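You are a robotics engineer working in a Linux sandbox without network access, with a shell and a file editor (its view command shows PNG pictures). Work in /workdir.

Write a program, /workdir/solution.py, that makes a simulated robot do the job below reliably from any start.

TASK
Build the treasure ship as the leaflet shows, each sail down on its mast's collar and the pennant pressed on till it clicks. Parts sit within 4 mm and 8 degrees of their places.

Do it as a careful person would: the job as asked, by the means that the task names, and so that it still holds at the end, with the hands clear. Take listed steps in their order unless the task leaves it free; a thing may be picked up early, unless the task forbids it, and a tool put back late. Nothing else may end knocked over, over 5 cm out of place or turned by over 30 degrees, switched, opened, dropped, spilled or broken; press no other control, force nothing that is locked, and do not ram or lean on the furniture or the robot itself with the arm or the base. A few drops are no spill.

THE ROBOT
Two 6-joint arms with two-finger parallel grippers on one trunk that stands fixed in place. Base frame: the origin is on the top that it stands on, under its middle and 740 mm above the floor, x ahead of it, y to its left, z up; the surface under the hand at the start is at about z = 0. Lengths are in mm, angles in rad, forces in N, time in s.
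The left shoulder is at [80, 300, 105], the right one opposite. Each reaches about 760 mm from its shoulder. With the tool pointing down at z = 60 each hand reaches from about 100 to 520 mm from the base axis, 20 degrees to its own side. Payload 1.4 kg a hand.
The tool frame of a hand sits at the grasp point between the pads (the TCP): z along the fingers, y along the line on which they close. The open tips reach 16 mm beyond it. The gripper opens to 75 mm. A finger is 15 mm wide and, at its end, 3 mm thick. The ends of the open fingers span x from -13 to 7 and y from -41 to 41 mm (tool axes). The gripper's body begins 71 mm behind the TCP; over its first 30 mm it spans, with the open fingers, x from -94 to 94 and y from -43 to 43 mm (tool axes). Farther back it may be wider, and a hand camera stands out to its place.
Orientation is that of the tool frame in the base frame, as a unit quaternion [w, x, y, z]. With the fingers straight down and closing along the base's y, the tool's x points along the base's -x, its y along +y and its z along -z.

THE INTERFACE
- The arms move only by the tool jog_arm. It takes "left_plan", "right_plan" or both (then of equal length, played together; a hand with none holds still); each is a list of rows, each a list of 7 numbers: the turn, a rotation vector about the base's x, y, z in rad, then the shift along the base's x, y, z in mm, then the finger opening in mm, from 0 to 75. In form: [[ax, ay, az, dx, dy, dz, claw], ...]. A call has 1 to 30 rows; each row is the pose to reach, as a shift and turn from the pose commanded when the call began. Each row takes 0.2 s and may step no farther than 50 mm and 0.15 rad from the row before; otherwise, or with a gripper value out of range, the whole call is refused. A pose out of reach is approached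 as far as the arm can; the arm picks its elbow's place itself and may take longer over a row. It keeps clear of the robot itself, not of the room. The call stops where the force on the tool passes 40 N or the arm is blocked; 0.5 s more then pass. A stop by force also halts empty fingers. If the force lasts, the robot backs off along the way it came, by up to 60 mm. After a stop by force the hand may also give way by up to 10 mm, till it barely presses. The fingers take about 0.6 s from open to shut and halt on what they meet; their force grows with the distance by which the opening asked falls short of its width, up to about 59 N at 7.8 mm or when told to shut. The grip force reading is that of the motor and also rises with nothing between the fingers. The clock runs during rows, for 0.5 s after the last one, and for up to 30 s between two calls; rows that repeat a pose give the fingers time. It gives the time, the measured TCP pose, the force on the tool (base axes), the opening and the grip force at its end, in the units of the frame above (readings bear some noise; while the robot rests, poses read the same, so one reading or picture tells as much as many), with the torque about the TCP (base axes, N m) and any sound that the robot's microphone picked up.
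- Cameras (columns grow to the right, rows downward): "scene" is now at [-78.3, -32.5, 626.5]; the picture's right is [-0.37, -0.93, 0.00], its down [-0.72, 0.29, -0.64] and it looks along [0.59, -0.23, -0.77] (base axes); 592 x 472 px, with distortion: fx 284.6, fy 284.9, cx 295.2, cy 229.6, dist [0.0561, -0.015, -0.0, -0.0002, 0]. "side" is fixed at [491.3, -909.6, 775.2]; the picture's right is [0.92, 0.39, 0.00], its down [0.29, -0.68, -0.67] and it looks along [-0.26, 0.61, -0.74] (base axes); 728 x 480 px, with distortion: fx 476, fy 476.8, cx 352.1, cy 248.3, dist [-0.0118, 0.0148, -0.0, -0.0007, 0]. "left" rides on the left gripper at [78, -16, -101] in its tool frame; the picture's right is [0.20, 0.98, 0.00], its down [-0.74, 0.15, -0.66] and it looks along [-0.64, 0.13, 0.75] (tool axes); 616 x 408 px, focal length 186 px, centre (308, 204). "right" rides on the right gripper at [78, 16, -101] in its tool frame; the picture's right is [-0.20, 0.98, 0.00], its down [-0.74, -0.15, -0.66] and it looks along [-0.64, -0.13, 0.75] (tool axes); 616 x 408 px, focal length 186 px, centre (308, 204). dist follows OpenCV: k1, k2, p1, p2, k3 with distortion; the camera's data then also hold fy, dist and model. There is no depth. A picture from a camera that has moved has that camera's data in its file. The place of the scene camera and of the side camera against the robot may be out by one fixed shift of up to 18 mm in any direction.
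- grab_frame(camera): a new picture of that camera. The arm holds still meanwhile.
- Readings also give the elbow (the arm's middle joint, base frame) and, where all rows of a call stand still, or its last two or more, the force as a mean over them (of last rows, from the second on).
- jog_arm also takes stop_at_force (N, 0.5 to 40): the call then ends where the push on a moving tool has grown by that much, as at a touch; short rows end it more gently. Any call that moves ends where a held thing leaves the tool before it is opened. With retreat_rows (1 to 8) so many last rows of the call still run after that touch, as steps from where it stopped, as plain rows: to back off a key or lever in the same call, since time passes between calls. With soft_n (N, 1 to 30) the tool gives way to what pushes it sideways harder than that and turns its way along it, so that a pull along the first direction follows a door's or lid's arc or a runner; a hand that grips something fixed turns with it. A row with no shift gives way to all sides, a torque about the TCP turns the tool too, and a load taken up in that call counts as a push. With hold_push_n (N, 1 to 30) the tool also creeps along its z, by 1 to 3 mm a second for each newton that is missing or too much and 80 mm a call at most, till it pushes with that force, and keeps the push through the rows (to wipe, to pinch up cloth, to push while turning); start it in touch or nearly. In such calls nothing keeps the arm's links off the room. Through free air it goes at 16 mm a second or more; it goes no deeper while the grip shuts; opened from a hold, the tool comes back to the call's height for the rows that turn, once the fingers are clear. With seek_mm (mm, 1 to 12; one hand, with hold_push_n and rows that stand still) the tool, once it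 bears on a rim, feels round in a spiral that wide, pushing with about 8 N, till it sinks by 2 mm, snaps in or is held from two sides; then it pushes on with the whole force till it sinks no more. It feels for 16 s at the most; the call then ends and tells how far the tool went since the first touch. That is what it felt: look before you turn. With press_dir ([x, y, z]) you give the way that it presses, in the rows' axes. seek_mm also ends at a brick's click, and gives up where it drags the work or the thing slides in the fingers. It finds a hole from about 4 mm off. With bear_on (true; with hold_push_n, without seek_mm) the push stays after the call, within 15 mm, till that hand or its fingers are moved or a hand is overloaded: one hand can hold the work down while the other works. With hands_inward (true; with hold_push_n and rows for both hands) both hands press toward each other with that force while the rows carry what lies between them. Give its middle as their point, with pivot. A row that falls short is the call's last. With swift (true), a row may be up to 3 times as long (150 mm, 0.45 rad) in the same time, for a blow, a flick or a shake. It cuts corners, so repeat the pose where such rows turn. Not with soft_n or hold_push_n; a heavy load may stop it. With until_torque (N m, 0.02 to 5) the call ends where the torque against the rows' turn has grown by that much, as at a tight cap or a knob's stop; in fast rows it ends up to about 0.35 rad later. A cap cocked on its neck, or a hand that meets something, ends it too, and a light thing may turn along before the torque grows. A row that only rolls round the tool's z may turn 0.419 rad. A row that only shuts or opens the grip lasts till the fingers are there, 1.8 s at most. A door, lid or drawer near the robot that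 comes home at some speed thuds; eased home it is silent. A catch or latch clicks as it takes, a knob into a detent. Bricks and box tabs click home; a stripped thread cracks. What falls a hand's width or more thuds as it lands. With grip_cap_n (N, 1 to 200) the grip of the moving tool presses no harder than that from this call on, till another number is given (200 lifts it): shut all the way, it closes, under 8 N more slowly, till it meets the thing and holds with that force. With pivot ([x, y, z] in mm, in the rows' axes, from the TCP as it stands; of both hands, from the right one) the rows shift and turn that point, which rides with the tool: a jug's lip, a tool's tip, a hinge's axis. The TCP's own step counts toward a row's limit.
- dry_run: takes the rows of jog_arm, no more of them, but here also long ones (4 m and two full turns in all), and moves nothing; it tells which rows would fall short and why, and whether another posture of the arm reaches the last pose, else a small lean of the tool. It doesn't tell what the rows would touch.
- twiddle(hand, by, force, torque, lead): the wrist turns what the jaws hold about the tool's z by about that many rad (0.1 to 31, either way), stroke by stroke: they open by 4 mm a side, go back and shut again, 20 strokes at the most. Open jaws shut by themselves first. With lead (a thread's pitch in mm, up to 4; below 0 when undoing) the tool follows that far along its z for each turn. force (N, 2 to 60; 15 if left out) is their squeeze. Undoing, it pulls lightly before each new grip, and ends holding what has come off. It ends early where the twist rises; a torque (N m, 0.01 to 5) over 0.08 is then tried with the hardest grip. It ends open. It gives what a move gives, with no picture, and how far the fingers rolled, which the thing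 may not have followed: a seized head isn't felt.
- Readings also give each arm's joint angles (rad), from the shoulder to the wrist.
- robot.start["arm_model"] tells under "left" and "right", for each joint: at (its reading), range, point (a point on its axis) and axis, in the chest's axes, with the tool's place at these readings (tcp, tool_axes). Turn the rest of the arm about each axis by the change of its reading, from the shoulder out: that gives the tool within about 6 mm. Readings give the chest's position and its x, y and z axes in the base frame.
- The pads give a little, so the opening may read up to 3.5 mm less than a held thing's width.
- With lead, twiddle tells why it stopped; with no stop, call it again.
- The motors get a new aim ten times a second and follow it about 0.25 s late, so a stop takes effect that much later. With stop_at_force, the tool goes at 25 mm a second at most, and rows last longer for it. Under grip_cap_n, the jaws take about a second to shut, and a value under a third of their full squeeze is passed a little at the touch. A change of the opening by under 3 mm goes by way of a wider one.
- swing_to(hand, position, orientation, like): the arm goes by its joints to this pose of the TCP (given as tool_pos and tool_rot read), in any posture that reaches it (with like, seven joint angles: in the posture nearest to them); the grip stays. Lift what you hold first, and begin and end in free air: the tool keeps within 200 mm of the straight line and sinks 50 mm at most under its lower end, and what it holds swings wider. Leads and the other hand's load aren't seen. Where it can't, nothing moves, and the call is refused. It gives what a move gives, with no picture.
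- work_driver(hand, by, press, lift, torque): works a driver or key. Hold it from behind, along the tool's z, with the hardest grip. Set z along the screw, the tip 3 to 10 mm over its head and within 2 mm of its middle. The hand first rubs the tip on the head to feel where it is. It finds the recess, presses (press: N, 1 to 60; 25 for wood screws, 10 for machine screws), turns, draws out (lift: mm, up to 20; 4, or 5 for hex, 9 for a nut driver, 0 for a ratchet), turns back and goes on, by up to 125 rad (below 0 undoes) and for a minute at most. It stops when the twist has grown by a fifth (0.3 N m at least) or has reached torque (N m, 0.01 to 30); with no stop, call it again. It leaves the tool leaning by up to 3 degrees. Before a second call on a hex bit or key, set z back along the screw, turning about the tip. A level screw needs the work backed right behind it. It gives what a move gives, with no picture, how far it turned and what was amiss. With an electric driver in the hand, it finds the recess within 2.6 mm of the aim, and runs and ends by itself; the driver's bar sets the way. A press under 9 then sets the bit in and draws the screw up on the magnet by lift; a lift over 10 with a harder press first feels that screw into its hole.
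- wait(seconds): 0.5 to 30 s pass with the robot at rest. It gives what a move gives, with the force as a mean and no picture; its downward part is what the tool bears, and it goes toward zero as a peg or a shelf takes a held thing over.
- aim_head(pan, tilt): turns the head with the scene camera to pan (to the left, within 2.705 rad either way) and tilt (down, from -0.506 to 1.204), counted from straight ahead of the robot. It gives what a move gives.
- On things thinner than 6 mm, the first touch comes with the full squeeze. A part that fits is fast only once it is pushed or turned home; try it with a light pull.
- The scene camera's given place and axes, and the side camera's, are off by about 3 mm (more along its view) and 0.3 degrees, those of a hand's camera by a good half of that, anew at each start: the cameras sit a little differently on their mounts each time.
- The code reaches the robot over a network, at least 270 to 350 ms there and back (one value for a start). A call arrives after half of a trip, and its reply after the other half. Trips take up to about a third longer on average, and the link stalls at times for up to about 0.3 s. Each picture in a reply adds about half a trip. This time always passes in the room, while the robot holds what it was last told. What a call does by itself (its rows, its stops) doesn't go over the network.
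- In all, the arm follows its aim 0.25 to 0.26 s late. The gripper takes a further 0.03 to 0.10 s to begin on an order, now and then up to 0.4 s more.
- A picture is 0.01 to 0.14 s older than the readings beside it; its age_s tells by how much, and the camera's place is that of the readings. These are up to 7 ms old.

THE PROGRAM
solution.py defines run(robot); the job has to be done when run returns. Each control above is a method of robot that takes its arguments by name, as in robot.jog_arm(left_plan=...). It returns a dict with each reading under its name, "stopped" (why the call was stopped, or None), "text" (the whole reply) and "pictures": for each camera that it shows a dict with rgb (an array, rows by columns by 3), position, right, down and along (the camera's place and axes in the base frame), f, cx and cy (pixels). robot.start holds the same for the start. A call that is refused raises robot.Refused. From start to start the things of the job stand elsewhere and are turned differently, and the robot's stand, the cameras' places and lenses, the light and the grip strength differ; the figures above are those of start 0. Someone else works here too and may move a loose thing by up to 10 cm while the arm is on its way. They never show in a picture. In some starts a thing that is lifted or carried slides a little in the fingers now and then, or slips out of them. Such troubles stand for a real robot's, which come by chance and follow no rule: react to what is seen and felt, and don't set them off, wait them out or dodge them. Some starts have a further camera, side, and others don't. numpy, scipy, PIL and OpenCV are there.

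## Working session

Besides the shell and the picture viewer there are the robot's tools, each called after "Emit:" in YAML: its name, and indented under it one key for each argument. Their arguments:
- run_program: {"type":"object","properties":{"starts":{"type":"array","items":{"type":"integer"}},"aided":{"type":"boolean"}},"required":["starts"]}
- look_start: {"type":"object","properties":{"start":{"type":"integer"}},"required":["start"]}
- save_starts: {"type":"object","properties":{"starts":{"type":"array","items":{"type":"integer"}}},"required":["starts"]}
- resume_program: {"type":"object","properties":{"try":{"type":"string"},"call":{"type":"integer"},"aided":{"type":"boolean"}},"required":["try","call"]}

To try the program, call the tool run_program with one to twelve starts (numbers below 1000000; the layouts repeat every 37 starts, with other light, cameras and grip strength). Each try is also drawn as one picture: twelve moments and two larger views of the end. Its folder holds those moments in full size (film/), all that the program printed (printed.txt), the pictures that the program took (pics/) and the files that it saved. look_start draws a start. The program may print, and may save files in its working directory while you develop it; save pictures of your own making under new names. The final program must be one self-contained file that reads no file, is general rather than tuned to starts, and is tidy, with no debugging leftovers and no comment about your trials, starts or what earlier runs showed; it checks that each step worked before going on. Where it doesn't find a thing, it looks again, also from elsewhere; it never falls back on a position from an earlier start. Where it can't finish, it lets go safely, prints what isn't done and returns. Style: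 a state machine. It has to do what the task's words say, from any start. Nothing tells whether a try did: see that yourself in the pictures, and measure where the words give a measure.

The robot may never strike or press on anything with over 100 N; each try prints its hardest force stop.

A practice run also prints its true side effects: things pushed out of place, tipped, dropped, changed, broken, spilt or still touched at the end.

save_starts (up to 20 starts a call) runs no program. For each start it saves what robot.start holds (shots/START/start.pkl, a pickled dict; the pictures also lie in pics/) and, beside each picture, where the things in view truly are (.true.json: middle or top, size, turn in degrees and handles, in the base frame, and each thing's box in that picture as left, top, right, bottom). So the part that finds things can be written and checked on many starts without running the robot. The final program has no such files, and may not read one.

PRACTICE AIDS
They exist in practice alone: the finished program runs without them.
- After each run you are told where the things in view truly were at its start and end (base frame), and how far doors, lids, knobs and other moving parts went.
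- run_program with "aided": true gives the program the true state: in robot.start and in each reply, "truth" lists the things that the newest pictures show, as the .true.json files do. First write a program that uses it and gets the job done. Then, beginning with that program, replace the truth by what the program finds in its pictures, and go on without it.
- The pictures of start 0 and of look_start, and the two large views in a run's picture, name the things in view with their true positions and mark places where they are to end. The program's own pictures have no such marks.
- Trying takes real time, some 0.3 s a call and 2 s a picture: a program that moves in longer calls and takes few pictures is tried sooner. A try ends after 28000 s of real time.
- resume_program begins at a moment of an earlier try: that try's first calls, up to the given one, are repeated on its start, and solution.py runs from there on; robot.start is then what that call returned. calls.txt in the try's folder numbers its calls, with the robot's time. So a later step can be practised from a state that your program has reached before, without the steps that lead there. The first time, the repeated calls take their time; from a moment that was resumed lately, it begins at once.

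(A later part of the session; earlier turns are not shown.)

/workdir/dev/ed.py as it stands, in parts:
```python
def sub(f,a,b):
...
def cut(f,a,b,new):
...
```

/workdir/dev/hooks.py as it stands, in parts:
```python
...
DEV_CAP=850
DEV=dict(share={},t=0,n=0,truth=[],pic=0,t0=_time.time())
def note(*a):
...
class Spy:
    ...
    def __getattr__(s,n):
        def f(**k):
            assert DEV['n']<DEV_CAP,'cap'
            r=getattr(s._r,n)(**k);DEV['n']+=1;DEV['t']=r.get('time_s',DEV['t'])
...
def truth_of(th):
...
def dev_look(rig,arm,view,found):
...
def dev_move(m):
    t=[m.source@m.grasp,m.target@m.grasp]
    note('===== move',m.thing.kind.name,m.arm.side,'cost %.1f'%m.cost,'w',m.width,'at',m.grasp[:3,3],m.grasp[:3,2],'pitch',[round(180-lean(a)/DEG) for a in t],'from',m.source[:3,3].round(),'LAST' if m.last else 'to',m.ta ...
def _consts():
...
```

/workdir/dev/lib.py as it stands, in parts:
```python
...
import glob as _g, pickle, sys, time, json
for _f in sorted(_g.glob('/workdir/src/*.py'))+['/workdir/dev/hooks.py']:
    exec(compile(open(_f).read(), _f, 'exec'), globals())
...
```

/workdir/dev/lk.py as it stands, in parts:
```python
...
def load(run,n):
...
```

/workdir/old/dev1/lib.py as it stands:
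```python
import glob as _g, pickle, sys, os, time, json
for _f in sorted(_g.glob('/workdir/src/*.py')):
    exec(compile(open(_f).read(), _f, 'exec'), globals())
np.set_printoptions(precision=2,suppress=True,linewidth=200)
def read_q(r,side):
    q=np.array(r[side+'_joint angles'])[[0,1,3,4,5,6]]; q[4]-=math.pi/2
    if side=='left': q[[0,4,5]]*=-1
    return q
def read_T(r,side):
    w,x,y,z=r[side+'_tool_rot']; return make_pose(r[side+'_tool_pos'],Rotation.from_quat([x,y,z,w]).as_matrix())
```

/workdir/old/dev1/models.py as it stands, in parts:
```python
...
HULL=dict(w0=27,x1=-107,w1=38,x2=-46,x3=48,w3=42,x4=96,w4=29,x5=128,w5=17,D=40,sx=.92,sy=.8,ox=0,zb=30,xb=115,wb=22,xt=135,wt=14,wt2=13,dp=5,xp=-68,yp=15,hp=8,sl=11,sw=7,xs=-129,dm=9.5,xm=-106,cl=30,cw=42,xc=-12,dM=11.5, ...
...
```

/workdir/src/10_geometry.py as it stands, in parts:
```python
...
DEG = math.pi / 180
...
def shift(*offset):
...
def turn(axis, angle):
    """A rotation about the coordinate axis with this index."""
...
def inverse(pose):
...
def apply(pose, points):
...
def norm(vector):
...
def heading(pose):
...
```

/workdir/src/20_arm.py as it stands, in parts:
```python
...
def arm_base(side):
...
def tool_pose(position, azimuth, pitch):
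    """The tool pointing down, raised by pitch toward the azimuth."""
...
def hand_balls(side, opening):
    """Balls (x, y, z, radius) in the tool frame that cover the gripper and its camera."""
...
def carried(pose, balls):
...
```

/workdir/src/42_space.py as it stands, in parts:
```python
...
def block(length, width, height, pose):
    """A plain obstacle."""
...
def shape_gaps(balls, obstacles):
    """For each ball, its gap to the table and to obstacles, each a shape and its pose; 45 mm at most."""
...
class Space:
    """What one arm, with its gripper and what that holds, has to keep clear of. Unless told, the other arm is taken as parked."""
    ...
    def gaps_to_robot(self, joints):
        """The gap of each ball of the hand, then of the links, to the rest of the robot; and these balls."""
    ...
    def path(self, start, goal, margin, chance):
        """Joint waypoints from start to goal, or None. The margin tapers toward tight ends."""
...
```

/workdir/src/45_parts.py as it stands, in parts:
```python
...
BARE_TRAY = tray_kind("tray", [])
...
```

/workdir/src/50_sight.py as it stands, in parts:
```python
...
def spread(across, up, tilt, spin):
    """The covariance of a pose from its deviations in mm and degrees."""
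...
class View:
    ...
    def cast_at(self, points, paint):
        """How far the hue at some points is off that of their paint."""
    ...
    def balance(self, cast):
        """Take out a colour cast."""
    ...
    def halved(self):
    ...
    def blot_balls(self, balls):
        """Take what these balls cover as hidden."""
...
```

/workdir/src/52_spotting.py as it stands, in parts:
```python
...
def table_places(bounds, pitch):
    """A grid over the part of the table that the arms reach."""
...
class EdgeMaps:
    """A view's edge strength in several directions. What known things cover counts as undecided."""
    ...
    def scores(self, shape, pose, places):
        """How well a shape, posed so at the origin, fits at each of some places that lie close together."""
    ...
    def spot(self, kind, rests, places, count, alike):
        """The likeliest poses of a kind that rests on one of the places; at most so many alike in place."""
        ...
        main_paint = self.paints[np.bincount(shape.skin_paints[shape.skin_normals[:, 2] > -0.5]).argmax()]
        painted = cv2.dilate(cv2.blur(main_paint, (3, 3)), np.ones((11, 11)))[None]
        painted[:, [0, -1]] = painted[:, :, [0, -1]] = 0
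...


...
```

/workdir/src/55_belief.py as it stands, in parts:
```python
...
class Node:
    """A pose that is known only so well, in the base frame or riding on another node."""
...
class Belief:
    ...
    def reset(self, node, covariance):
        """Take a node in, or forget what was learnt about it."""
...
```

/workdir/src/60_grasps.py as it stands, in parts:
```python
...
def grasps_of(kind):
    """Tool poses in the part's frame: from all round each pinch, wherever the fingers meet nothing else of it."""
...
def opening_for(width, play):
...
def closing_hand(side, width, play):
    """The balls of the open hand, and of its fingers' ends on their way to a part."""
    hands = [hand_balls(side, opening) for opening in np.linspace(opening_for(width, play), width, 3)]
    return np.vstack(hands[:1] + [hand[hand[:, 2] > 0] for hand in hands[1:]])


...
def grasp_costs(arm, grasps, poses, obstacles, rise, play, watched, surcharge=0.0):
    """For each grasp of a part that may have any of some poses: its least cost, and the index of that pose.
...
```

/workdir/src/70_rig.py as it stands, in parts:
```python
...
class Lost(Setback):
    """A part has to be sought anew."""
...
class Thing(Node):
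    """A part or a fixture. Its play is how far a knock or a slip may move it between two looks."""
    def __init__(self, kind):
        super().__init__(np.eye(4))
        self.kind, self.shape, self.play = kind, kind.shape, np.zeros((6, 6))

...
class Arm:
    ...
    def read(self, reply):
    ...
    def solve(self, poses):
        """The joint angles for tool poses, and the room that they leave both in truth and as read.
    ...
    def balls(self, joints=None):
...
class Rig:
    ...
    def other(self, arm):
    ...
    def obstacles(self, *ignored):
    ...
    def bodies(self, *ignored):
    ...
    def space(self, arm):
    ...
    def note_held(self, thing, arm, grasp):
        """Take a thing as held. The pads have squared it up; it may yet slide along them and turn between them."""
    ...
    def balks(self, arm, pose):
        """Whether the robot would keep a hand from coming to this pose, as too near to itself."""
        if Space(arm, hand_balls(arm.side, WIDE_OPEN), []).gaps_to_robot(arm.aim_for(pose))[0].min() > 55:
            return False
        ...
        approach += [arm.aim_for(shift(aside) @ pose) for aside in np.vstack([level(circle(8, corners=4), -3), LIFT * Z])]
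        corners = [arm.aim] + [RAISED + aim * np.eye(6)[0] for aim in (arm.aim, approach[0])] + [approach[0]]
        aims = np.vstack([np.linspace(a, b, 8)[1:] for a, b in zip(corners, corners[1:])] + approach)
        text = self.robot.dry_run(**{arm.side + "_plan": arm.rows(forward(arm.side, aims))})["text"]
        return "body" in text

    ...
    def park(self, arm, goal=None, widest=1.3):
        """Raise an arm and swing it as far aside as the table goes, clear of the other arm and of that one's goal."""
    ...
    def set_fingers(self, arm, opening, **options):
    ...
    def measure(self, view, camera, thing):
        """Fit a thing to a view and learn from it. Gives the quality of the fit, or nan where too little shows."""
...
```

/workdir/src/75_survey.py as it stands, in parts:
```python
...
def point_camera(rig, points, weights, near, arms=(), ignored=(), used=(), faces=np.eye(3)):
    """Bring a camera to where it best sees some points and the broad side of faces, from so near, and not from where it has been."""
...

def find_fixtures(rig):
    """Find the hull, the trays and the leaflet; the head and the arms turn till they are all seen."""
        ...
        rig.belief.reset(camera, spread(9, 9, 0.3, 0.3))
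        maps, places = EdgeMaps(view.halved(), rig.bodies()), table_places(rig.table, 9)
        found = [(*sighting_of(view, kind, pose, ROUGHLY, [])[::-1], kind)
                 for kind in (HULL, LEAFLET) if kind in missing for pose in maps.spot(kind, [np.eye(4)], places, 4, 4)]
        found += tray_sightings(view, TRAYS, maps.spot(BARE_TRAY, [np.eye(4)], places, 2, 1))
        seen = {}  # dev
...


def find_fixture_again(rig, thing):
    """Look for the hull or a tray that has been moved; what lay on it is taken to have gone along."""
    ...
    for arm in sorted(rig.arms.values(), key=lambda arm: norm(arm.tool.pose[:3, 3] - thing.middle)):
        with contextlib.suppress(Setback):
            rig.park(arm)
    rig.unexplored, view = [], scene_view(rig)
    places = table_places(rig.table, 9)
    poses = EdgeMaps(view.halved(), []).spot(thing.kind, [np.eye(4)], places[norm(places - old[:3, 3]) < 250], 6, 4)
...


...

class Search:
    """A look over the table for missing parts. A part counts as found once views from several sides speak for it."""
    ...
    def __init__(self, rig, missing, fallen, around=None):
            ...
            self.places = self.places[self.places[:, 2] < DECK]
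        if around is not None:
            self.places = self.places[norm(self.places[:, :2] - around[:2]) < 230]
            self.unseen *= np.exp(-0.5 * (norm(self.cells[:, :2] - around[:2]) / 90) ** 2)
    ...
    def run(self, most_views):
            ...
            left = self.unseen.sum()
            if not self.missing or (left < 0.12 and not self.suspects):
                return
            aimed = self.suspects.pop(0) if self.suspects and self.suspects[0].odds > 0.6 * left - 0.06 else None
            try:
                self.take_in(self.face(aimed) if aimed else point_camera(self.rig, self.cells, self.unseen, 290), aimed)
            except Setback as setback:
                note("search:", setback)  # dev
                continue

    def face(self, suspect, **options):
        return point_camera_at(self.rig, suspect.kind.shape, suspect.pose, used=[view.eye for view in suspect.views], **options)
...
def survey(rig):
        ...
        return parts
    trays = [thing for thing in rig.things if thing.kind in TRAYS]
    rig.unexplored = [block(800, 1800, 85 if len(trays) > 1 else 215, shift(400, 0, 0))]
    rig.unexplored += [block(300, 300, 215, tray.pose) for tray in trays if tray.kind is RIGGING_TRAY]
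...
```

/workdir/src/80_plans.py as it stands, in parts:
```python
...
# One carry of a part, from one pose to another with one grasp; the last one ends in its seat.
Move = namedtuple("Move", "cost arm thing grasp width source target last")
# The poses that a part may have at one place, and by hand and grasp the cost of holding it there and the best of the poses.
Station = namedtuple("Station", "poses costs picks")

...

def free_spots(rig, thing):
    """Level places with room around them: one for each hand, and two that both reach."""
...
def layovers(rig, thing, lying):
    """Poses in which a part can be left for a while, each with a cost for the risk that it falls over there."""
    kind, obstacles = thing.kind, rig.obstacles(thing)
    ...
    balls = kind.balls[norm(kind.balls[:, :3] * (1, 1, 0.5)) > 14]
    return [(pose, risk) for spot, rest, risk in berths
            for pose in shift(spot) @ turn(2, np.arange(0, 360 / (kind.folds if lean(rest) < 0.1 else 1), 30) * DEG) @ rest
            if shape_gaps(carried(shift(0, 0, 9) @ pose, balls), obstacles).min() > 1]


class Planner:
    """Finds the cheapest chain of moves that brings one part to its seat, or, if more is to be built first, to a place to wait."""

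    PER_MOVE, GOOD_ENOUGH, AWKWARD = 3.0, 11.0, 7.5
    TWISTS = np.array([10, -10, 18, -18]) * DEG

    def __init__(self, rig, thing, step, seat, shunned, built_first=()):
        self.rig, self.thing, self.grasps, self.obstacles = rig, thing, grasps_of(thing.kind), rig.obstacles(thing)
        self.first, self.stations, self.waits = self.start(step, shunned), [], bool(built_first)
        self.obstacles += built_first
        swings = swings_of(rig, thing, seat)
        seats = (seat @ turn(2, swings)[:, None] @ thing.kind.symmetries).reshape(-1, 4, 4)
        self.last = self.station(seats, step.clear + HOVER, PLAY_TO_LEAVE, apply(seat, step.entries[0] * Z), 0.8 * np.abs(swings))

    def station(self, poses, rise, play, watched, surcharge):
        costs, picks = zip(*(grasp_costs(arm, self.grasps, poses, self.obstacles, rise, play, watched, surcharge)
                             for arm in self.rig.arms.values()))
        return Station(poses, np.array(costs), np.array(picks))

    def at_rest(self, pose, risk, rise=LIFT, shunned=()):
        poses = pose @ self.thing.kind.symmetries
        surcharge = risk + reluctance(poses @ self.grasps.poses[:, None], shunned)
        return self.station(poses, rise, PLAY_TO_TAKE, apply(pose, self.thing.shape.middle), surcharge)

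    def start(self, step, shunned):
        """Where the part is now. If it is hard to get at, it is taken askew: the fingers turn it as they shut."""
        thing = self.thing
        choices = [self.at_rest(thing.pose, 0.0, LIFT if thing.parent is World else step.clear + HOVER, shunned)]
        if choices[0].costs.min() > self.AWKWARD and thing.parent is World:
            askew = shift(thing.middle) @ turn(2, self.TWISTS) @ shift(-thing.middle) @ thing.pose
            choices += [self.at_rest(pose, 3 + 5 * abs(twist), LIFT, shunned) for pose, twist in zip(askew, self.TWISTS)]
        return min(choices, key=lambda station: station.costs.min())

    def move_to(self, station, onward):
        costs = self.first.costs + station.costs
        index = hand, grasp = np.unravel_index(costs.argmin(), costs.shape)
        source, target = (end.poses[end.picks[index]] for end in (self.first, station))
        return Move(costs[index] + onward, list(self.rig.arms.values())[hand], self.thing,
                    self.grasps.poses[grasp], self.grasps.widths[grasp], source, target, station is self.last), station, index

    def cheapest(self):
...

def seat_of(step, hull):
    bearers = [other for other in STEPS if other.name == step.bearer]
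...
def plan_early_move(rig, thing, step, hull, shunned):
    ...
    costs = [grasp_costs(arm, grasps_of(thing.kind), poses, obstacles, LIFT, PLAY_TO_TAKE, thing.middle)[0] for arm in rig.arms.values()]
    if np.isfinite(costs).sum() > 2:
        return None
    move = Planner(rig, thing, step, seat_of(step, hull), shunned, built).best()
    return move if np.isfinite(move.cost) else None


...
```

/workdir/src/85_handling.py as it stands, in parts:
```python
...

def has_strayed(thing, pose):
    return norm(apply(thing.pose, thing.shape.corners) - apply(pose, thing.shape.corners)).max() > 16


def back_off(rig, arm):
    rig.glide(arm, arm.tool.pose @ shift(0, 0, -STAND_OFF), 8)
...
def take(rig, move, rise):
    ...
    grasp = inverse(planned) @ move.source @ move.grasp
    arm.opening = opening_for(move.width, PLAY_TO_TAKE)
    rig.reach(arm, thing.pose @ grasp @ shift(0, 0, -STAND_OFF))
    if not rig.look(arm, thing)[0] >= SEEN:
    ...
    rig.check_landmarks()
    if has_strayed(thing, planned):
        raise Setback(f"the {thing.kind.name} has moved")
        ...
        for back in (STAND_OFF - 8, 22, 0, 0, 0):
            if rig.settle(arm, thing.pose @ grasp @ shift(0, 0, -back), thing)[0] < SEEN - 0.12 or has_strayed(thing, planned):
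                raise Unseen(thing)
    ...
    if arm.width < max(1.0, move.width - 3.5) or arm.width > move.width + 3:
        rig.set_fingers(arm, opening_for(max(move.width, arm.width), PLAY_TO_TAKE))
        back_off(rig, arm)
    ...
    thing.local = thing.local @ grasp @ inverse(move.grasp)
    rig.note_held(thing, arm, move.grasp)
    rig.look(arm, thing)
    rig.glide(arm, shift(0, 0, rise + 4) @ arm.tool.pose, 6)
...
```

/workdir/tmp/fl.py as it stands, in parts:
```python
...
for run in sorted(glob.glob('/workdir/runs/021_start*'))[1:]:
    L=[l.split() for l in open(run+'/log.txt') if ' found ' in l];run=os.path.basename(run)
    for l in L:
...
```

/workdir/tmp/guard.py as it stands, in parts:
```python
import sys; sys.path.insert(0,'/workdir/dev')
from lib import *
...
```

```bash
cd /workdir && cat > tmp/q.py <<'E'
from st import *
job,rig=state('021_41',60);kind=PENNANT
th=[t for t in rig.things if t.kind is kind][0];arm=rig.arms['right'];B=arm_base('right')
sp=Space(arm,closing_hand('right',42,9),rig.obstacles(th));n=len(sp.hand)
print(n,[(t.kind.name,(t.middle-B).round()) for t in rig.things if norm(t.middle-th.middle)<250])
for hd in (150,165,180,195,210,225):
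  for pitch in (15,30,45):
    T=tool_pose(th.middle*(1,1,0)+26*Z,hd*DEG+math.pi,-pitch*DEG)
    o=[]
    for S in (T,T@shift(0,0,-50),shift(0,0,35)@T):
        j,room=arm.solve(S);g,b=sp.gaps_to_robot(j);s=shape_gaps(b,sp.obstacles)
        o.append('r%.2f g%.0f@%d s%.0f@%d'%(room,g.min(),g.argmin(),s.min(),s.argmin()))
    print(hd,pitch,arm.solve(T)[0].round(1),*o,sep=' | ')
E
cd tmp; python q.py
```

```text
125 [('rigging tray', array([266.,  13.,  13.])), ('large sail', array([272.,  50.,  58.])), ('small sail', array([152., 180.,  37.])), ('pennant', array([73., 36., 13.]))]
150 | 15 | [-0.  -0.3  2.6  1.1 -0.1  0.5] | r0.42 g-5@71 s9@31 | r0.20 g-2@52 s45@0 | r0.24 g-12@56 s34@33
150 | 30 | [-0.1 -0.   2.5  1.2 -0.2  0.3] | r0.38 g3@33 s10@0 | r0.17 g14@44 s42@136 | r0.21 g-4@52 s30@136
150 | 45 | [-0.2  0.3  2.4  1.2 -0.2  0.2] | r0.32 g2@33 s-12@61 | r0.12 g25@83 s8@135 | r0.16 g-2@33 s16@136
165 | 15 | [ 0.1 -0.3  2.5  1.1 -0.1  0.3] | r0.42 g5@71 s9@31 | r0.20 g8@48 s45@0 | r0.25 g-1@52 s37@33
165 | 30 | [ 0.   0.   2.4  1.2 -0.1  0.3] | r0.37 g6@83 s-8@136 | r0.16 g20@83 s25@136 | r0.20 g4@33 s15@136
165 | 45 | [-0.   0.3  2.3  1.2 -0.2  0.2] | r0.29 g6@33 s-27@136 | r0.09 g23@83 s-23@136 | r0.14 g2@33 s-25@136
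180 | 15 | [ 0.2 -0.2  2.5  1.1 -0.1  0.2] | r0.42 g-5@83 s9@0 | r0.21 g8@83 s45@0 | r0.25 g-2@83 s42@33
180 | 30 | [ 0.2  0.1  2.4  1.2 -0.1  0.2] | r0.36 g-4@83 s-11@136 | r0.15 g14@83 s8@136 | r0.19 g6@83 s10@136
180 | 45 | [ 0.2  0.3  2.3  1.3 -0.1  0.1] | r0.27 g6@83 s-33@135 | r0.07 g21@83 s-27@136 | r0.12 g6@83 s-31@136
195 | 15 | [ 0.4 -0.2  2.5  1.1 -0.   0.1] | r0.42 g-19@83 s9@0 | r0.21 g-1@83 s45@0 | r0.25 g-15@83 s37@2
195 | 30 | [ 0.3  0.1  2.4  1.2 -0.   0.1] | r0.35 g-12@83 s-5@136 | r0.15 g9@83 s19@136 | r0.19 g-0@83 s14@136
195 | 45 | [ 0.3  0.4  2.3  1.3 -0.1  0.1] | r0.26 g3@83 s-24@136 | r0.06 g19@83 s-24@136 | r0.11 g1@83 s-24@136
210 | 15 | [ 0.5 -0.2  2.5  1.1  0.  -0. ] | r0.42 g-27@83 s9@0 | r0.21 g-6@83 s45@0 | r0.25 g-22@83 s34@2
210 | 30 | [ 0.5  0.1  2.4  1.2  0.  -0. ] | r0.35 g-18@83 s3@61 | r0.15 g6@83 s30@30 | r0.19 g-4@83 s30@136
210 | 45 | [ 0.5  0.4  2.3  1.3  0.  -0. ] | r0.26 g-0@83 s-12@30 | r0.06 g17@83 s3@136 | r0.11 g-2@83 s9@136
225 | 15 | [ 0.6 -0.2  2.5  1.1  0.  -0.2] | r0.42 g-27@84 s7@2 | r0.21 g-6@84 s45@0 | r0.25 g-22@84 s32@1
225 | 30 | [ 0.7  0.1  2.4  1.2  0.1 -0.1] | r0.35 g-18@83 s5@2 | r0.15 g6@83 s24@30 | r0.19 g-5@84 s31@0
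225 | 45 | [ 0.7  0.4  2.3  1.3  0.1 -0.1] | r0.26 g-2@83 s-23@136 | r0.07 g15@83 s-4@64 | r0.11 g-3@83 s4@136
```

```bash
cd /workdir && cat dev/ed.py && cat > tmp/e.py <<'E'
import sys; sys.path.insert(0,'/workdir/dev')
from ed import *
sub('80','''# The poses that a part may have at one place, and by hand and grasp the cost of holding it there and the best of the poses.
Station = namedtuple("Station", "poses costs picks")''','''# A place for a part. By hand and grasp: the part's best pose there, the cost of holding it so, and whether the robot has agreed.
Station = namedtuple("Station", "poses costs agreed")''')
s=open('/workdir/src/80_plans.py').read()
a=s.index('class Planner:');b=s.index('def seat_of(')
s=s[:a]+'''class Planner:
    """Finds the cheapest chain of moves that brings one part to its seat, or, if more is to be built first, to a place to wait."""

    PER_MOVE, GOOD_ENOUGH, AWKWARD = 3.0, 14.0, 7.5
    TWISTS, OFF_CENTRE = np.array([10, -10, 18, -18]) * DEG, 18.0

    def __init__(self, rig, thing, step, seat, shunned, built_first=()):
        self.rig, self.thing, self.grasps, self.shunned = rig, thing, grasps_of(thing.kind), shunned
        self.arms, self.built_first, self.layovers = list(rig.arms.values()), list(built_first), []
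        self.starts = [self.start(thing.pose, 0.0, LIFT if thing.parent is World else step.clear + HOVER)]
        swings = swings_of(rig, thing, seat)
        seats = (seat @ turn(2, swings)[:, None] @ thing.kind.symmetries).reshape(-1, 4, 4)
        self.end = self.station(seats, step.clear + HOVER, PLAY_TO_LEAVE, apply(seat, step.entries[0] * Z), 0.8 * np.abs(swings))

    def station(self, poses, rise, play, watched, surcharge, later=True, aside=0.0):
        grasps = self.grasps._replace(poses=self.grasps.poses @ shift(0, aside, 0))
        obstacles = self.rig.obstacles(self.thing) + self.built_first * later
        costs, picks = zip(*(grasp_costs(arm, grasps, poses, obstacles, rise, play + abs(aside), watched, surcharge) for arm in self.arms))
        return Station(poses[np.array(picks)] @ grasps.poses @ inverse(self.grasps.poses), np.array(costs), set())

    def layover(self, pose, risk):
        return self.station(pose @ self.thing.kind.symmetries, LIFT, PLAY_TO_TAKE, apply(pose, self.thing.shape.middle), risk)

    def start(self, pose, risk, rise=LIFT, aside=0.0):
        poses = pose @ self.thing.kind.symmetries
        tools = poses @ self.grasps.poses[:, None]
        topples = (tools @ shift(0, 0, 16))[..., 2, 3] > apply(pose, self.thing.shape.corners)[:, 2].min() + 9
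        unfit = (topples | (self.grasps.widths[:, None] > 25)) & (aside != 0)
        surcharge = np.where(unfit, np.inf, risk + reluctance(tools, self.shunned))
        return self.station(poses, rise, PLAY_TO_TAKE, self.thing.middle, surcharge, False, aside)

    def awkward_starts(self):
        """A part that is hard to get at may be taken askew or off centre: the fingers turn or draw it as they shut."""
        thing = self.thing
        askew = shift(thing.middle) @ turn(2, self.TWISTS) @ shift(-thing.middle) @ thing.pose
        return [self.start(pose, 3 + 5 * abs(twist) + abs(aside) / 9, aside=aside)
                for pose, twist in [(thing.pose, 0), *zip(askew, self.TWISTS)]
                for aside in (0, self.OFF_CENTRE, -self.OFF_CENTRE) if twist or aside]

    def cheapest(self):
        """The cost of the cheapest chain over the stations known so far, and both ends of each move, with its hand and grasp."""
        stations, first = [self.end] + self.layovers + self.starts, 1 + len(self.layovers)
        costs = np.array([station.costs.ravel() for station in stations])
        between = np.array([(costs[:, usable] + row[usable]).min(1, initial=np.inf) for row, usable in zip(costs, np.isfinite(costs))])
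        between[first:] = np.inf
        if self.built_first:
            between[0, first:] = np.inf
        totals, onward = dijkstra(between + self.PER_MOVE, indices=0, return_predecessors=True)
        here, ends = first + totals[first:].argmin(), []
        while onward[here] >= 0:
            index = np.unravel_index((costs[here] + costs[onward[here]]).argmin(), self.end.costs.shape)
            here, ends = onward[here], ends + [(stations[here], index), (stations[onward[here]], index)]
        return totals[first:].min(), ends

    def is_agreed(self, station, index):
        """Whether the robot would let a hand hold the part so; if not, that is struck out."""
        if index not in station.agreed and self.rig.balks(self.arms[index[0]], station.poses[index] @ self.grasps.poses[index[1]]):
            station.costs[index] = np.inf
            return False
        station.agreed.add(index)
        return True

    def best(self):
        """The first move of the best chain, or None. More stations are worked out only where they may pay."""
        detours = [(False, self.GOOD_ENOUGH), (True, 3 * self.GOOD_ENOUGH)]
        while True:
            cost, ends = self.cheapest()
            to_take = min(station.costs.min() for station in self.starts)
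            if len(self.starts) == 1 and to_take > self.AWKWARD and self.thing.parent is World:
                self.starts += self.awkward_starts()
            elif detours and cost > detours[0][1] and np.isfinite(to_take):
                self.layovers += [self.layover(*layover) for layover in layovers(self.rig, self.thing, detours.pop(0)[0])]
            elif not ends:
                return None
            elif all(self.is_agreed(*end) for end in ends):
                (source, (hand, grasp)), (target, _) = ends[:2]
                note("chain", cost, len(ends) // 2)  # dev
                return Move(self.arms[hand], self.thing, self.grasps.poses[grasp], self.grasps.widths[grasp],
                            source.poses[hand, grasp], target.poses[hand, grasp], target is self.end)


def plan_move(rig, things, step, seat, shunned):
    """The next move toward a step, with whichever of these parts is handiest."""
    planners = sorted((Planner(rig, thing, step, seat, shunned) for thing in things), key=lambda planner: planner.cheapest()[0])
    move = next(filter(None, (planner.best() for planner in planners)), None)
    if move is None:
        raise Lost(f"no way to bring the {step.name} to its place", things[0], 3)
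    return move


'''+s[b:]
open('/workdir/src/80_plans.py','w').write(s)
sub('80','Move = namedtuple("Move", "cost arm thing','Move = namedtuple("Move", "arm thing')
sub('80','''    if np.isfinite(costs).sum() > 2:
        return None
    move = Planner(rig, thing, step, seat_of(step, hull), shunned, built).best()
    return move if np.isfinite(move.cost) else None
''','''    return Planner(rig, thing, step, seat_of(step, hull), shunned, built).best() if np.isfinite(costs).sum() <= 2 else None
''')
sub('80','''            if shape_gaps(carried(shift(0, 0, 9) @ pose, balls), obstacles).min() > 1]''','''            if shape_gaps(carried(shift(0, 0, 9) @ pose, balls), obstacles).min() > 1]''')
sub('80','''    return [(pose, risk) for spot, rest, risk in berths
''','''    return [(pose, risk + 4 * sum(not lie_apart(thing, pose, earlier) for earlier in thing.taken_from)) for spot, rest, risk in berths
''')
sub('80','''def free_spots(''','''def lie_apart(thing, pose, other):
    return norm(apply(pose, thing.shape.corners) - apply(other, thing.shape.corners)).max() > 16


def free_spots(''')
sub('80','each with a cost for the risk that it falls over there."""','each with a cost for the risk that it falls over or is no better off."""')
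sub('85','''def has_strayed(thing, pose):
    return norm(apply(thing.pose, thing.shape.corners) - apply(pose, thing.shape.corners)).max() > 16


''','')
sub('85','if has_strayed(thing, planned):','if lie_apart(thing, thing.pose, planned):')
sub('85','or has_strayed(thing, planned):','or lie_apart(thing, thing.pose, planned):')
sub('85','''    arm.opening = opening_for(move.width, PLAY_TO_TAKE)
''','''    opening = arm.opening = opening_for(move.width, PLAY_TO_TAKE + norm(apply(move.source, thing.shape.middle) - thing.middle))
''')
sub('85','rig.set_fingers(arm, opening_for(max(move.width, arm.width), PLAY_TO_TAKE))','rig.set_fingers(arm, max(opening, opening_for(arm.width, PLAY_TO_TAKE)))')
sub('85','''    rig.note_held(thing, arm, move.grasp)
''','''    thing.taken_from.append(planned)
    rig.note_held(thing, arm, move.grasp)
''')
sub('70','self.kind, self.shape, self.play = kind, kind.shape, np.zeros((6, 6))','self.kind, self.shape, self.play, self.taken_from = kind, kind.shape, np.zeros((6, 6)), []')
sub('60','np.linspace(opening_for(width, play), width, 3)]','np.linspace(opening_for(width, play), width, int(play / 5) + 2)]')
sub('70','''        corners = [arm.aim] + [RAISED + aim * np.eye(6)[0] for aim in (arm.aim, approach[0])] + [approach[0]]
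        aims = np.vstack([np.linspace(a, b, 8)[1:] for a, b in zip(corners, corners[1:])] + approach)
''','''        space = Space(arm, hand, [], self.other(arm).balls())
        route = space.path(arm.aim, approach[0], 40, self.chance) or [arm.aim, approach[0]]
        aims = np.vstack([np.linspace(a, b, 23 // (len(route) - 1) + 1)[1:] for a, b in zip(route, route[1:])] + approach)
''')
sub('70','''        if Space(arm, hand_balls(arm.side, WIDE_OPEN), []).gaps_to_robot(''','''        hand = hand_balls(arm.side, WIDE_OPEN)
        if Space(arm, hand, []).gaps_to_robot(''')
E
python tmp/e.py; sed -n 1,16p src/10_geometry.py; grep -n "balks\|dry_run" tmp/mock.py; sed -i "s/'cost %.1f'%m.cost,//" dev/hooks.py
```

```text
def sub(f,a,b):
    import glob
    f=glob.glob('/workdir/src/'+f+'*')[0] if f[0].isdigit() else f
    s=open(f).read(); assert s.count(a)==1,(f,s.count(a),a); open(f,'w').write(s.replace(a,b))

def cut(f,a,b,new):
    import glob;p=glob.glob(f'/workdir/src/{f}*')[0];s=open(p).read();i=s.index(a);j=s.index(b,i) if b else len(s);open(p,'w').write(s[:i]+new+s[j:])
import contextlib
import copy
import functools
import itertools
import math
from collections import Counter, namedtuple

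import cv2
import numpy as np
from scipy.spatial import ConvexHull
from scipy.spatial.transform import Rotation

# --------------------------------------------------------------------------
# Geometry. Poses are 4 x 4 matrices in mm; most helpers also take stacks.
# --------------------------------------------------------------------------

6:    rig=setup(i);del rig.balks;job=Shipwright(rig.robot);job.rig=rig;job.hull=[t for t in rig.things if t.kind is HULL][0]
20:        def dry_run(**k):
```

```bash
cd /workdir && W=220 ./lg 024_81 284 296 | grep -v sag | tail -9; cat > tmp/e.py <<'E'
import sys; sys.path.insert(0,'/workdir/dev')
from ed import *
sub('10','from scipy.spatial import ConvexHull','from scipy.sparse.csgraph import dijkstra\nfrom scipy.spatial import ConvexHull')
sub('70','approach[0], 40, self.chance)','approach[0], 28, self.chance)')
sub('70','[0].min() > 55:','[0].min() > 75:')
# trays
sub('52','''np.ones((11, 11)))[None]''','''np.ones((11, 11) if kind.pinches else (41, 41)))[None]''')
sub('75','''        maps, places = EdgeMaps(view.halved(), rig.bodies()), table_places(rig.table, 9)
''','''        maps, places = EdgeMaps(view.halved(), rig.bodies()), table_places(rig.table, 9)
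        for thing in rig.things:
            places = places[norm((places - thing.middle)[:, :2]) > (240 if thing.kind in TRAYS else 80)]
''')
sub('75','maps.spot(BARE_TRAY, [np.eye(4)], places, 2, 1))','maps.spot(BARE_TRAY, [np.eye(4)], places, 4, 2))')
sub('/workdir/dev/hooks.py',"assert DEV['n']<DEV_CAP,'cap'","DEV['dry']=DEV.get('dry',0)+(n=='dry_run');assert DEV['n']-0.8*DEV['dry']<DEV_CAP,'cap'")
E
python tmp/e.py; cat > tmp/tr.py <<'E'
from st import *
from lk import load
import re
job,rig=state('024_74',0)
for run in sorted(glob.glob('/workdir/runs/02[14]_*'))[int(sys.argv[1])::2]:
  log=open(run+'/log.txt').read();run=os.path.basename(run)
  table=np.array(re.search(r'table \[(.*)\]',log)[1].split(),float).reshape(2,2)
  n=int(re.search(r'(\d+)/\d+ look s',log)[1])
  d,v=load(run,n);rig.table=table;rig.things=[]
  def sv(rig,pan=0,v=v):
    if pan: raise StopIteration
    v.blot_balls(np.vstack([a.balls(RAISED+np.eye(6)[0]*SIDES[a.side]*1.3) for a in rig.arms.values()]))
    v.balance(v.cast_at(np.linspace(HEAD_BALLS[1, :3], HEAD_BALLS[8, :3], 60), "steel"));return v
  import lib;lib.scene_view=sv;rig.park=lambda *a,**k:None;got={};lib.dev_look=lambda r,a,v,f:got.update(f)
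  t=time.time()
  try: find_fixtures(rig)
  except StopIteration: pass
  DEV['truth']=d['truth']
  print(run[-2:],'%.0fs'%(time.time()-t),*['%s %.2f %s|'%(th.kind.name[:4],q,re.sub(r'\.\d|,-?0\.0| t.*','',truth_of(th))) for th,q in got.items() if th.kind is not LEAFLET],flush=True)
E
cd tmp; (python tr.py 0 > t0.txt & python tr.py 1 > t1.txt; wait); cat t0.txt t1.txt
```

```text
285/507 ===== move cabin right cost 8.8 w 52 at [-8.1 0. 22. ] [ 0.7 0. -0.7] pitch [45, 45] from [152. 258. 1.] LAST [338. 99. 40.] 91
285/507 STATE fetch cabin
289/521 look r | cabin 0.73 e-0.6,-1.1,0.9 y1 t0/0 z0
291/525 look r | cabin 0.80 e-0.5,-1.0,0.9 y1 t0/0 z0
293/529 look r | cabin 0.78 e-0.5,-1.0,0.9 y1 t0/0 z0
294/531 TEXT right hand out of reach, approached as far as the arm can: row 4 (row 4: the arm would meet the robot's body; short by 6.0 mm and 0.017 rad)
295/532 SETBACK the right arm stopped: out of reach
295/532 STATE recover cabin
295/532 STATE choose cabin
39 14s carg 0.78 e-7,-1 y0| hull 0.68 e-7,-1 y-0|
45 14s carg 0.79 e-3,-5 y0| rigg 0.78 e-4,-5 y-0| hull 0.76 e-4,-5 y0|
53 14s hull 0.83 e-7,-2 y-1| carg 0.69 e-6,-3 y-0| rigg 0.67 e-9,-2 y-1|
58 11s hull 0.73 e4,3 y0| rigg 0.70 e7,3 y0| carg 0.69 e1,2 y0|
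66 13s carg 0.79 e3,-10 y-0| hull 0.74 e4,-10 y-0|
71 14s hull 0.80 e7,-1 y-0| carg 0.65 e7,-0 y0|
74 14s hull 0.71 e-1,-7 y0| carg 0.69 e-0,-8 y0|
76 13s hull 0.69 e-2,10 y0| carg 0.68 e-3,9 y1|
79 15s hull 0.72 e-4,7 y0| rigg 0.69 e-2,7 y0|
81 15s carg 0.83 e-3,-1 y0| rigg 0.75 e-2,-1 y0| hull 0.74 e-3,-1 y-0|
86 15s hull 0.79 e-3,-4 y-1| rigg 0.73 e-6,-4 y-0| carg 0.69 e-1,-4 y-0|
88 16s carg 0.71 e0,-6 y0| hull 0.69 e2,-7 y0| rigg 0.66 e0,-8 y0|
41 15s rigg 0.78 e3,-1 y-0| carg 0.77 e4,-2 y-0| hull 0.74 e3,-2 y-0|
47 15s carg 0.79 e-0,-10 y-0| rigg 0.73 e-1,-9 y-0| hull 0.72 e-1,-9 y-0|
55 14s carg 0.81 e6,-7 y0| hull 0.80 e6,-8 y0|
65 12s hull 0.81 e0,5 y0| rigg 0.70 e0,5 y-0| carg 0.62 e-1,5 y-0|
67 14s carg 0.78 e-4,-7 y0| hull 0.78 e-4,-6 y0|
73 15s carg 0.72 e-2,2 y-0| hull 0.71 e-4,2 y-0| rigg 0.71 e-5,2 y-0|
75 17s hull 0.83 e-7,-2 y0| rigg 0.78 e-7,-2 y0| carg 0.77 e-7,-2 y-0|
77 13s carg 0.76 e-4,-1 y0| hull 0.76 e-5,-1 y-0| rigg 0.75 e-4,-1 y0|
80 15s rigg 0.71 e3 y0| hull 0.71 e4,-0 y-1|
85 16s carg 0.79 e-4,-2 y-0| hull 0.74 e-4,-2 y0| rigg 0.73 e-3,-3 y0|
87 15s rigg 0.71 e7,-1 y0| hull 0.70 e5,-1 y-0| carg 0.67 e3,-0 y1|
89 15s hull 0.81 e6,-2 y0| rigg 0.74 e7,-2 y0| carg 0.65 e3,-4 y0|
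```

```bash
cd /workdir && cat > tmp/tr2.py <<'E'
from st import *
from lk import load
import re
job,rig=state('024_74',0)
for run,true in (('024_start74',(285,-504,-75)),('021_start39',(275,-538,-78)),('024_start76',(275,-538,-78)),('021_start55',0),('021_start67',0),('021_start71',0)):
  log=open('/workdir/runs/'+run+'/log.txt').read()
  table=np.array(re.search(r'table \[(.*)\]',log)[1].split(),float).reshape(2,2)
  n=int(re.search(r'(\d+)/\d+ look s',log)[1]);d,v=load(run,n)
  v.blot_balls(np.vstack([a.balls(RAISED+np.eye(6)[0]*SIDES[a.side]*1.3) for a in rig.arms.values()]))
  v.balance(v.cast_at(np.linspace(HEAD_BALLS[1, :3], HEAD_BALLS[8, :3], 60), "steel"))
  if not true:
    t=[t for f in glob.glob('/workdir/shots/%d/pics/*.true.json'%(int(run[-2:])%37)) for t in (lambda j:j if isinstance(j,list) else j['things'])(json.load(open(f))) if 'rigging' in t['name']][0];true=(*t['centre'][:2],t['yaw'])
  maps=EdgeMaps(v.halved(),[]);places=table_places(table,9)
  sc=lambda p:maps.scores(BARE_TRAY.shape,turn(2,heading(p)),p[None,:3,3])[0]
  near=places[norm(places[:,:2]-true[:2])<20]
  print(run,np.round(true),'%.2f'%max(maps.scores(BARE_TRAY.shape,turn(2,round((true[2]%90)/6+k)*6*DEG),near).max() for k in (-1,0,1)),[(*p[:2,3].round().tolist(),round(heading(p)/DEG),round(float(sc(p)),2)) for p in maps.spot(BARE_TRAY,[np.eye(4)],places,6,2)])
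E
cd tmp; python tr2.py; grep -n "BARE_TRAY =" -B1 -A2 ../src/45_parts.py | cut -c1-200; sed -n '/^def tray_kind/,/^$/p' ../src/45_parts.py
```

```text
024_start74 [ 285 -504  -75] 0.30 [(322.0, 123.0, 0, 0.76), (322.0, 123.0, 6, 0.74), (637.0, -102.0, 0, 0.54), (682.0, -219.0, 12, 0.54), (700.0, -219.0, 6, 0.56), (628.0, -93.0, 84, 0.46)]
021_start39 [ 275 -538  -78] 0.28 [(268.0, 67.0, 0, 0.8), (268.0, 76.0, 84, 0.62), (637.0, -275.0, 6, 0.58), (637.0, -266.0, 12, 0.52), (655.0, -149.0, 0, 0.5), (565.0, -140.0, 84, 0.52)]
024_start76 [ 275 -538  -78] 0.30 [(277.0, 91.0, 0, 0.72), (268.0, 91.0, 6, 0.68), (637.0, -251.0, 12, 0.6), (655.0, -278.0, 6, 0.54), (664.0, -134.0, 0, 0.54), (574.0, -125.0, 0, 0.56)]
021_start55 [ 301. -381.  -75.] 0.45 [(340.0, 219.0, 0, 0.79), (340.0, 219.0, 6, 0.81), (700.0, -186.0, 72, 0.53), (691.0, -177.0, 78, 0.52), (304.0, -384.0, 12, 0.45), (313.0, -393.0, 18, 0.54)]
021_start67 [ 325. -485.  -90.] 0.42 [(322.0, 124.0, 0, 0.7), (313.0, 124.0, 6, 0.7), (700.0, -218.0, 6, 0.58), (709.0, -209.0, 18, 0.53), (619.0, -83.0, 0, 0.54), (628.0, -92.0, 84, 0.51)]
021_start71 [ 293. -485.  -77.] 0.36 [(331.0, 122.0, 0, 0.81), (322.0, 122.0, 6, 0.8), (700.0, -211.0, 12, 0.54), (700.0, -211.0, 6, 0.56), (628.0, -103.0, 0, 0.56), (628.0, -94.0, 84, 0.52)]
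163-CARGO_TRAY = tray_kind("cargo tray", [(rectangle(50, 22, -65, 70), 23.5)])
164:BARE_TRAY = tray_kind("tray", [])
165-MASTS, SAILS, TRAYS = (SHORT_MAST, TALL_MAST), (SMALL_SAIL, LARGE_SAIL), (RIGGING_TRAY, CARGO_TRAY)
166-LANDMARKS = (HULL, *TRAYS)
def tray_kind(name, fittings):
    rims = [prism(rectangle(250, 5, 0, y), 0, 13.6, "deck") for y in (-127.5, 127.5)]
    rims += [prism(rectangle(5, 259.8, x), 0.1, 13.5, "deck") for x in (-122.4, 122.4)]
    fittings = [prism(outline, TRAY_FLOOR, top, "wood", 0.5) for outline, top in fittings]
    return Kind(name, Shape([prism(rectangle(249, 259), 0.5, TRAY_FLOOR, "felt")] + rims + fittings, pitch=3.0), 1 if fittings else 4)
```

```bash
cd /workdir && cat > tmp/e.py <<'E'
import sys; sys.path.insert(0,'/workdir/dev')
from ed import *
cut('75','def find_fixtures(rig):','def find_fixture_again','''def fixture_sightings(rig, view, kind):
    """The score, the fit and the kind of what may be such a fixture, away from the known ones. A tray may turn out to be the other."""
    maps, places = EdgeMaps(view.halved(), rig.bodies()), table_places(rig.table, 9)
    for thing in rig.things:
        places = places[norm((places - thing.middle)[:, :2]) > (240 if thing.kind in TRAYS else 130)]
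    if kind in TRAYS:
        return tray_sightings(view, TRAYS, maps.spot(BARE_TRAY, [np.eye(4)], places, 5, 3))
    return [(*sighting_of(view, kind, pose, ROUGHLY, [])[::-1], kind) for pose in maps.spot(kind, [np.eye(4)], places, 4, 4)]


def find_fixtures(rig):
    """Find the hull, the leaflet and the trays; the head and the arms turn till they are all seen."""
    camera, missing = Node(np.eye(4)), [HULL, LEAFLET, *TRAYS]
    for widest, pan in itertools.product((1.3, 0.1, 0.6), (0, -0.45, 0.45)):
        if not missing:
            return
        for arm in rig.arms.values():
            rig.park(arm, widest=widest)
        view = scene_view(rig, pan)
        camera.local = view.pose
        rig.belief.reset(camera, spread(9, 9, 0.3, 0.3))
        seen = {}  # dev
        for sought in list(missing):
            score, sighting, kind = max(fixture_sightings(rig, view, sought), key=lambda found: found[0], default=(0, None, None))
            if score > 0.5 and kind in missing:
                missing.remove(kind)
                note_fixture(rig, Thing(kind), sighting.pose)
                rig.measure(view, camera, rig.things[-1])
                seen[rig.things[-1]] = score  # dev
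        dev_look(rig, None, view, seen)  # dev


''')
cut('75','''    trays = [thing for thing in rig.things if thing.kind in TRAYS]
    rig.unexplored = [block(800''',None,'''    rig.unexplored = hiding_places(rig, parts, 90)
    for arm in rig.arms.values():
        calibrate_arm(rig, arm, hull)
    for tray in [thing for thing in rig.things if thing.kind in TRAYS]:
        with contextlib.suppress(Setback):
            confirm_tray(rig, tray)
    Search(rig, parts, fallen=False).run(32)
    if parts:
        Search(rig, parts, fallen=True).run(26)
    rig.landmarks = {thing: SEEN for thing in rig.things if thing.kind in LANDMARKS}
    return parts
''')
sub('75','''class Search:''','''def hiding_places(rig, missing, margin=0):
    """Blocks round wherever parts may stand that haven't been found: low all over the table, and high where masts may be."""
    blocks = [block(800, 1800, 85, shift(400, 0, 0))]
    if any(thing.kind in MASTS for thing in missing):
        racks = [thing.pose @ shift(0, 50 - margin / 2, 0) for thing in rig.things if thing.kind is RIGGING_TRAY]
        blocks += [block(190 + margin, 110 + 2 * margin, 215, rack) for rack in racks] or [block(500, 1800, 215, shift(490, 0, 0))]
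    return blocks


class Search:''')
sub('75','''        if around is not None:
            self.places''','''        rig.unexplored = hiding_places(rig, missing) if around is None else []
        if around is not None:
            self.places''')
sub('75','''            if not self.missing or (left < 0.12 and not self.suspects):
                return
''','''            if not self.missing or (left < 0.12 and not self.suspects):
                break
''')
sub('75','''            try:
                self.take_in(self.face(aimed) if aimed else point_camera(self.rig, self.cells, self.unseen, 290), aimed)
            except Setback as setback:
                note("search:", setback)  # dev
                continue
''','''            with contextlib.suppress(Setback):
                self.take_in(self.face(aimed) if aimed else point_camera(self.rig, self.cells, self.unseen, 290), aimed)
        self.rig.unexplored = []
''')
E
python tmp/e.py; cat > tmp/tr.py <<'E'
from st import *
from lk import load
import re,lib
job,rig=state('024_74',0)
for run in sorted(glob.glob('/workdir/runs/02[14]_*'))[int(sys.argv[1])::2]:
  log=open(run+'/log.txt').read();run=os.path.basename(run)
  table=np.array(re.search(r'table \[(.*)\]',log)[1].split(),float).reshape(2,2)
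  ns=[int(n) for n in re.findall(r'(\d+)/\d+ look s',log)];used=[]
  rig.table=table;rig.things=[]
  def sv(rig,pan=0):
    if len(used)==len(ns): raise KeyError
    d,v=load(run,ns[len(used)]);w=(1.3,.1,.6)[len(used)//3];used.append(1);DEV['truth']=d['truth']
    v.blot_balls(np.vstack([a.balls(RAISED+np.eye(6)[0]*SIDES[a.side]*w) for a in rig.arms.values()]))
    v.balance(v.cast_at(np.linspace(HEAD_BALLS[1, :3], HEAD_BALLS[8, :3], 60), "steel"));return v
  lib.scene_view=sv;rig.park=lambda *a,**k:None;got=[];lib.dev_look=lambda r,a,v,f:got.extend('%s %.2f %s|'%(th.kind.name[:4],q,re.sub(r'\.\d|,-?0\.0| t.*','',truth_of(th))) for th,q in f.items() if th.kind is not LEAFLET)
  t=time.time()
  try: find_fixtures(rig)
  except KeyError: pass
  print(run[-2:],len(used),len(rig.things),'%.0fs'%(time.time()-t),*got,flush=True)
E
cd tmp; (python tr.py 0 > t0.txt & python tr.py 1 > t1.txt; wait); cat t0.txt t1.txt; cat mock.py | cut -c1-220
```

```text
39 1 4 16s hull 0.68 e-6,-1 y-0| carg 0.78 e-7,-1 y0| rigg 0.73 e-4,-2 y1|
45 1 4 19s hull 0.76 e-4,-6 y0| carg 0.79 e-3,-5 y0| rigg 0.78 e-5,-5 y-0|
53 1 4 19s hull 0.83 e-6,-2 y-1| carg 0.69 e-5,-3 y-0| rigg 0.66 e-9,-2 y-1|
58 1 4 20s hull 0.73 e4,3 y0| rigg 0.70 e6,3 y0| carg 0.68 e1,2 y0|
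66 2 3 21s hull 0.74 e4,-10 y-0| carg 0.79 e3,-10 y-0|
71 1 4 19s hull 0.80 e8,-2 y0| rigg 0.69 e7,-1 y0| carg 0.65 e7,-1 y0|
74 1 4 19s hull 0.71 e-0,-8 y0| carg 0.69 e0,-8 y0| rigg 0.69 e1,-7 y-0|
76 1 4 18s hull 0.69 e-2,9 y0| carg 0.69 e-3,9 y1| rigg 0.62 e1,10 y1|
79 1 4 18s hull 0.72 e-4,8 y0| rigg 0.71 e-2,8 y0| carg 0.63 e-6,5 y1|
81 1 4 20s hull 0.74 e-3,-1 y-0| carg 0.83 e-3,-1 y0| rigg 0.75 e-2,-1 y0|
86 1 4 19s hull 0.79 e-4,-4 y-1| rigg 0.73 e-6,-4 y-0| carg 0.69 e-2,-5 y-0|
88 1 4 20s hull 0.69 e1,-7 y0| carg 0.71 e0,-6 y0| rigg 0.65 e-0,-8 y0|
41 1 4 20s hull 0.74 e3,-2 y-0| carg 0.79 e4,-2 y0| rigg 0.78 e3,-1 y-0|
47 1 4 20s hull 0.72 e-1,-9 y-0| carg 0.79 e-0,-10 y-0| rigg 0.73 e-1,-9 y-0|
55 1 4 22s hull 0.80 e6,-8 y0| carg 0.81 e7,-8 y0| rigg 0.75 e6,-8 y-0|
65 1 4 21s hull 0.81 e0,5 y0| rigg 0.70 e0,4 y-0| carg 0.63 e-0,4 y0|
67 2 3 22s hull 0.78 e-4,-6 y0| carg 0.78 e-4,-7 y0|
73 1 4 19s hull 0.71 e-4,2 y-0| carg 0.72 e-2,2 y-0| rigg 0.71 e-5,2 y-0|
75 1 4 19s hull 0.83 e-7,-3 y0| rigg 0.78 e-7,-2 y0| carg 0.78 e-7,-2 y-0|
77 1 4 20s hull 0.76 e-5,-1 y-0| carg 0.76 e-4,-1 y-0| rigg 0.74 e-5,-1 y0|
80 1 4 20s hull 0.71 e4,-0 y-1| rigg 0.72 e4,0 y0| carg 0.59 e6,-1 y-0|
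85 1 4 20s hull 0.74 e-4,-2 y0| carg 0.79 e-4,-2 y-0| rigg 0.73 e-3,-3 y-0|
87 1 4 18s hull 0.70 e5,-2 y-0| rigg 0.71 e7,-1 y0| carg 0.66 e3,-0 y1|
89 1 4 19s hull 0.81 e6,-2 y0| rigg 0.75 e7,-2 y0| carg 0.66 e3,-4 y0|
# runs the state machine after the survey against a perfect mock robot
import sys; sys.path.insert(0,'/workdir/tmp')
from feas2 import *
import lib
def mock(i):
    rig=setup(i);del rig.balks;job=Shipwright(rig.robot);job.rig=rig;job.hull=[t for t in rig.things if t.kind is HULL][0]
    rig.landmarks={t:SEEN for t in rig.things if t.kind in LANDMARKS}
    for t in rig.things:
        if t.kind is RUDDER: rig.note_resting(t,t.pose)
    start=rig.robot.start;W={'left':75,'right':75}
    class R:
        Refused=ZeroDivisionError
        def jog_arm(**k):
            side='left' if 'left_plan' in k else 'right';arm=rig.arms[side];row=np.array(k[side+'_plan'][-1]);p=nudged(arm.command,np.roll(row[:6],3));DEV['n']+=1
            W[side]=job.move.width if 'grip_cap_n' in k or arm.held else row[6]
            if arm.held:
                arm.read_pose(p);p=shift(0,0,max(0,job.move.target[2,3]-arm.held.pose[2,3])*(norm((job.move.target-arm.held.pose)[:2,3])<20))@p
            x,y,z,w=Rotation.from_matrix(p[:3,:3]).as_quat()
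            return {side+'_tool_rot':(w,x,y,z),side+'_tool_pos':p[:3,3],side+'_grip_width':W[side],'text':'snap','stopped':None}
        def dry_run(**k):
            assert len(list(k.values())[0])<=30;note('dry');return {'text':'ok'}
    rig.robot=R
    def look(arm,*things,view=None): return [.8]*len(things)
    rig.look=look
    job.loose=[t for t in rig.things if t.kind.vanes or t.kind in MASTS];job.survey=job.choose
    return job
if __name__=='__main__':
    lib.dev_save=lambda *a:None
    os.makedirs('m'+sys.argv[1],exist_ok=True);job=mock(int(sys.argv[1]));os.chdir('m'+sys.argv[1]);open('log.txt','w');job.run()
```

```bash
cd /workdir/tmp && sed -e "s/for run in sorted(glob.glob('\/workdir\/runs\/02\[14\]_\*'))\[int(sys.argv\[1\])::2\]/for run in glob.glob('\/workdir\/runs\/021_start6[67]')/" tr.py > tr3.py && sed -i "2a import lib\n_ts=lib.tray_sightings\ndef ts(view,kinds,poses):\n    f=list(_ts(view,kinds,poses));print([(*p[:2,3].round().tolist(),round(heading(p)/DEG),round(float(max(x[0] for x in f[8*i:8*i+8])),2)) for i,p in enumerate(poses)]);return f\nlib.tray_sightings=ts" tr3.py && python tr3.py; grep "look s" ../runs/021_start6[67]/log.txt | cut -c1-150; cd ../dev; FULL=1 python lk.py 021_67 12 14
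```

```text
[(331.0, 115.0, 0, 0.78), (313.0, 124.0, 6, 0.78), (322.0, 115.0, 84, 0.78), (322.0, -506.0, 0, 0.65), (304.0, -488.0, 84, 0.66)]
[(322.0, -506.0, 0, 0.65), (322.0, -479.0, 84, 0.63), (313.0, -497.0, 6, 0.66), (583.0, -659.0, 6, 0.34), (457.0, -452.0, 18, 0.24)]
[(340.0, -506.0, 0, 0.62), (340.0, -506.0, 6, 0.6), (331.0, -497.0, 12, 0.61), (592.0, -488.0, 84, 0.34), (556.0, -551.0, 66, 0.32)]
67 2 3 22s hull 0.78 e-4,-6 y0| carg 0.78 e-4,-7 y0|
[(349.0, 116.0, 0, 0.79), (340.0, 116.0, 6, 0.79), (340.0, 116.0, 84, 0.79), (322.0, -496.0, 0, 0.69), (322.0, -505.0, 6, 0.69)]
[(322.0, -496.0, 0, 0.69), (322.0, -505.0, 6, 0.69), (304.0, -487.0, 84, 0.69), (475.0, -469.0, 12, 0.24), (565.0, -505.0, 0, 0.31)]
[(340.0, -514.0, 0, 0.62), (358.0, -514.0, 6, 0.57), (340.0, -496.0, 84, 0.62), (601.0, -604.0, 12, 0.33), (592.0, -541.0, 66, 0.3)]
66 2 3 22s hull 0.74 e4,-10 y-0| carg 0.79 e3,-10 y-0|
../runs/021_start66/log.txt:12/16 look s | cargo tray 0.80  | hull 0.73 e4.2,-10.3,-0.0 y-0 t0/0 z0 | leaflet 0.71 
../runs/021_start66/log.txt:14/30 look s | rigging tray 0.58 
../runs/021_start67/log.txt:12/16 look s | cargo tray 0.80  | hull 0.77 e-4.3,-6.3,-0.0 y0 t0/0 z0 | leaflet 0.71 
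../runs/021_start67/log.txt:14/31 look s | rigging tray 0.60 
```

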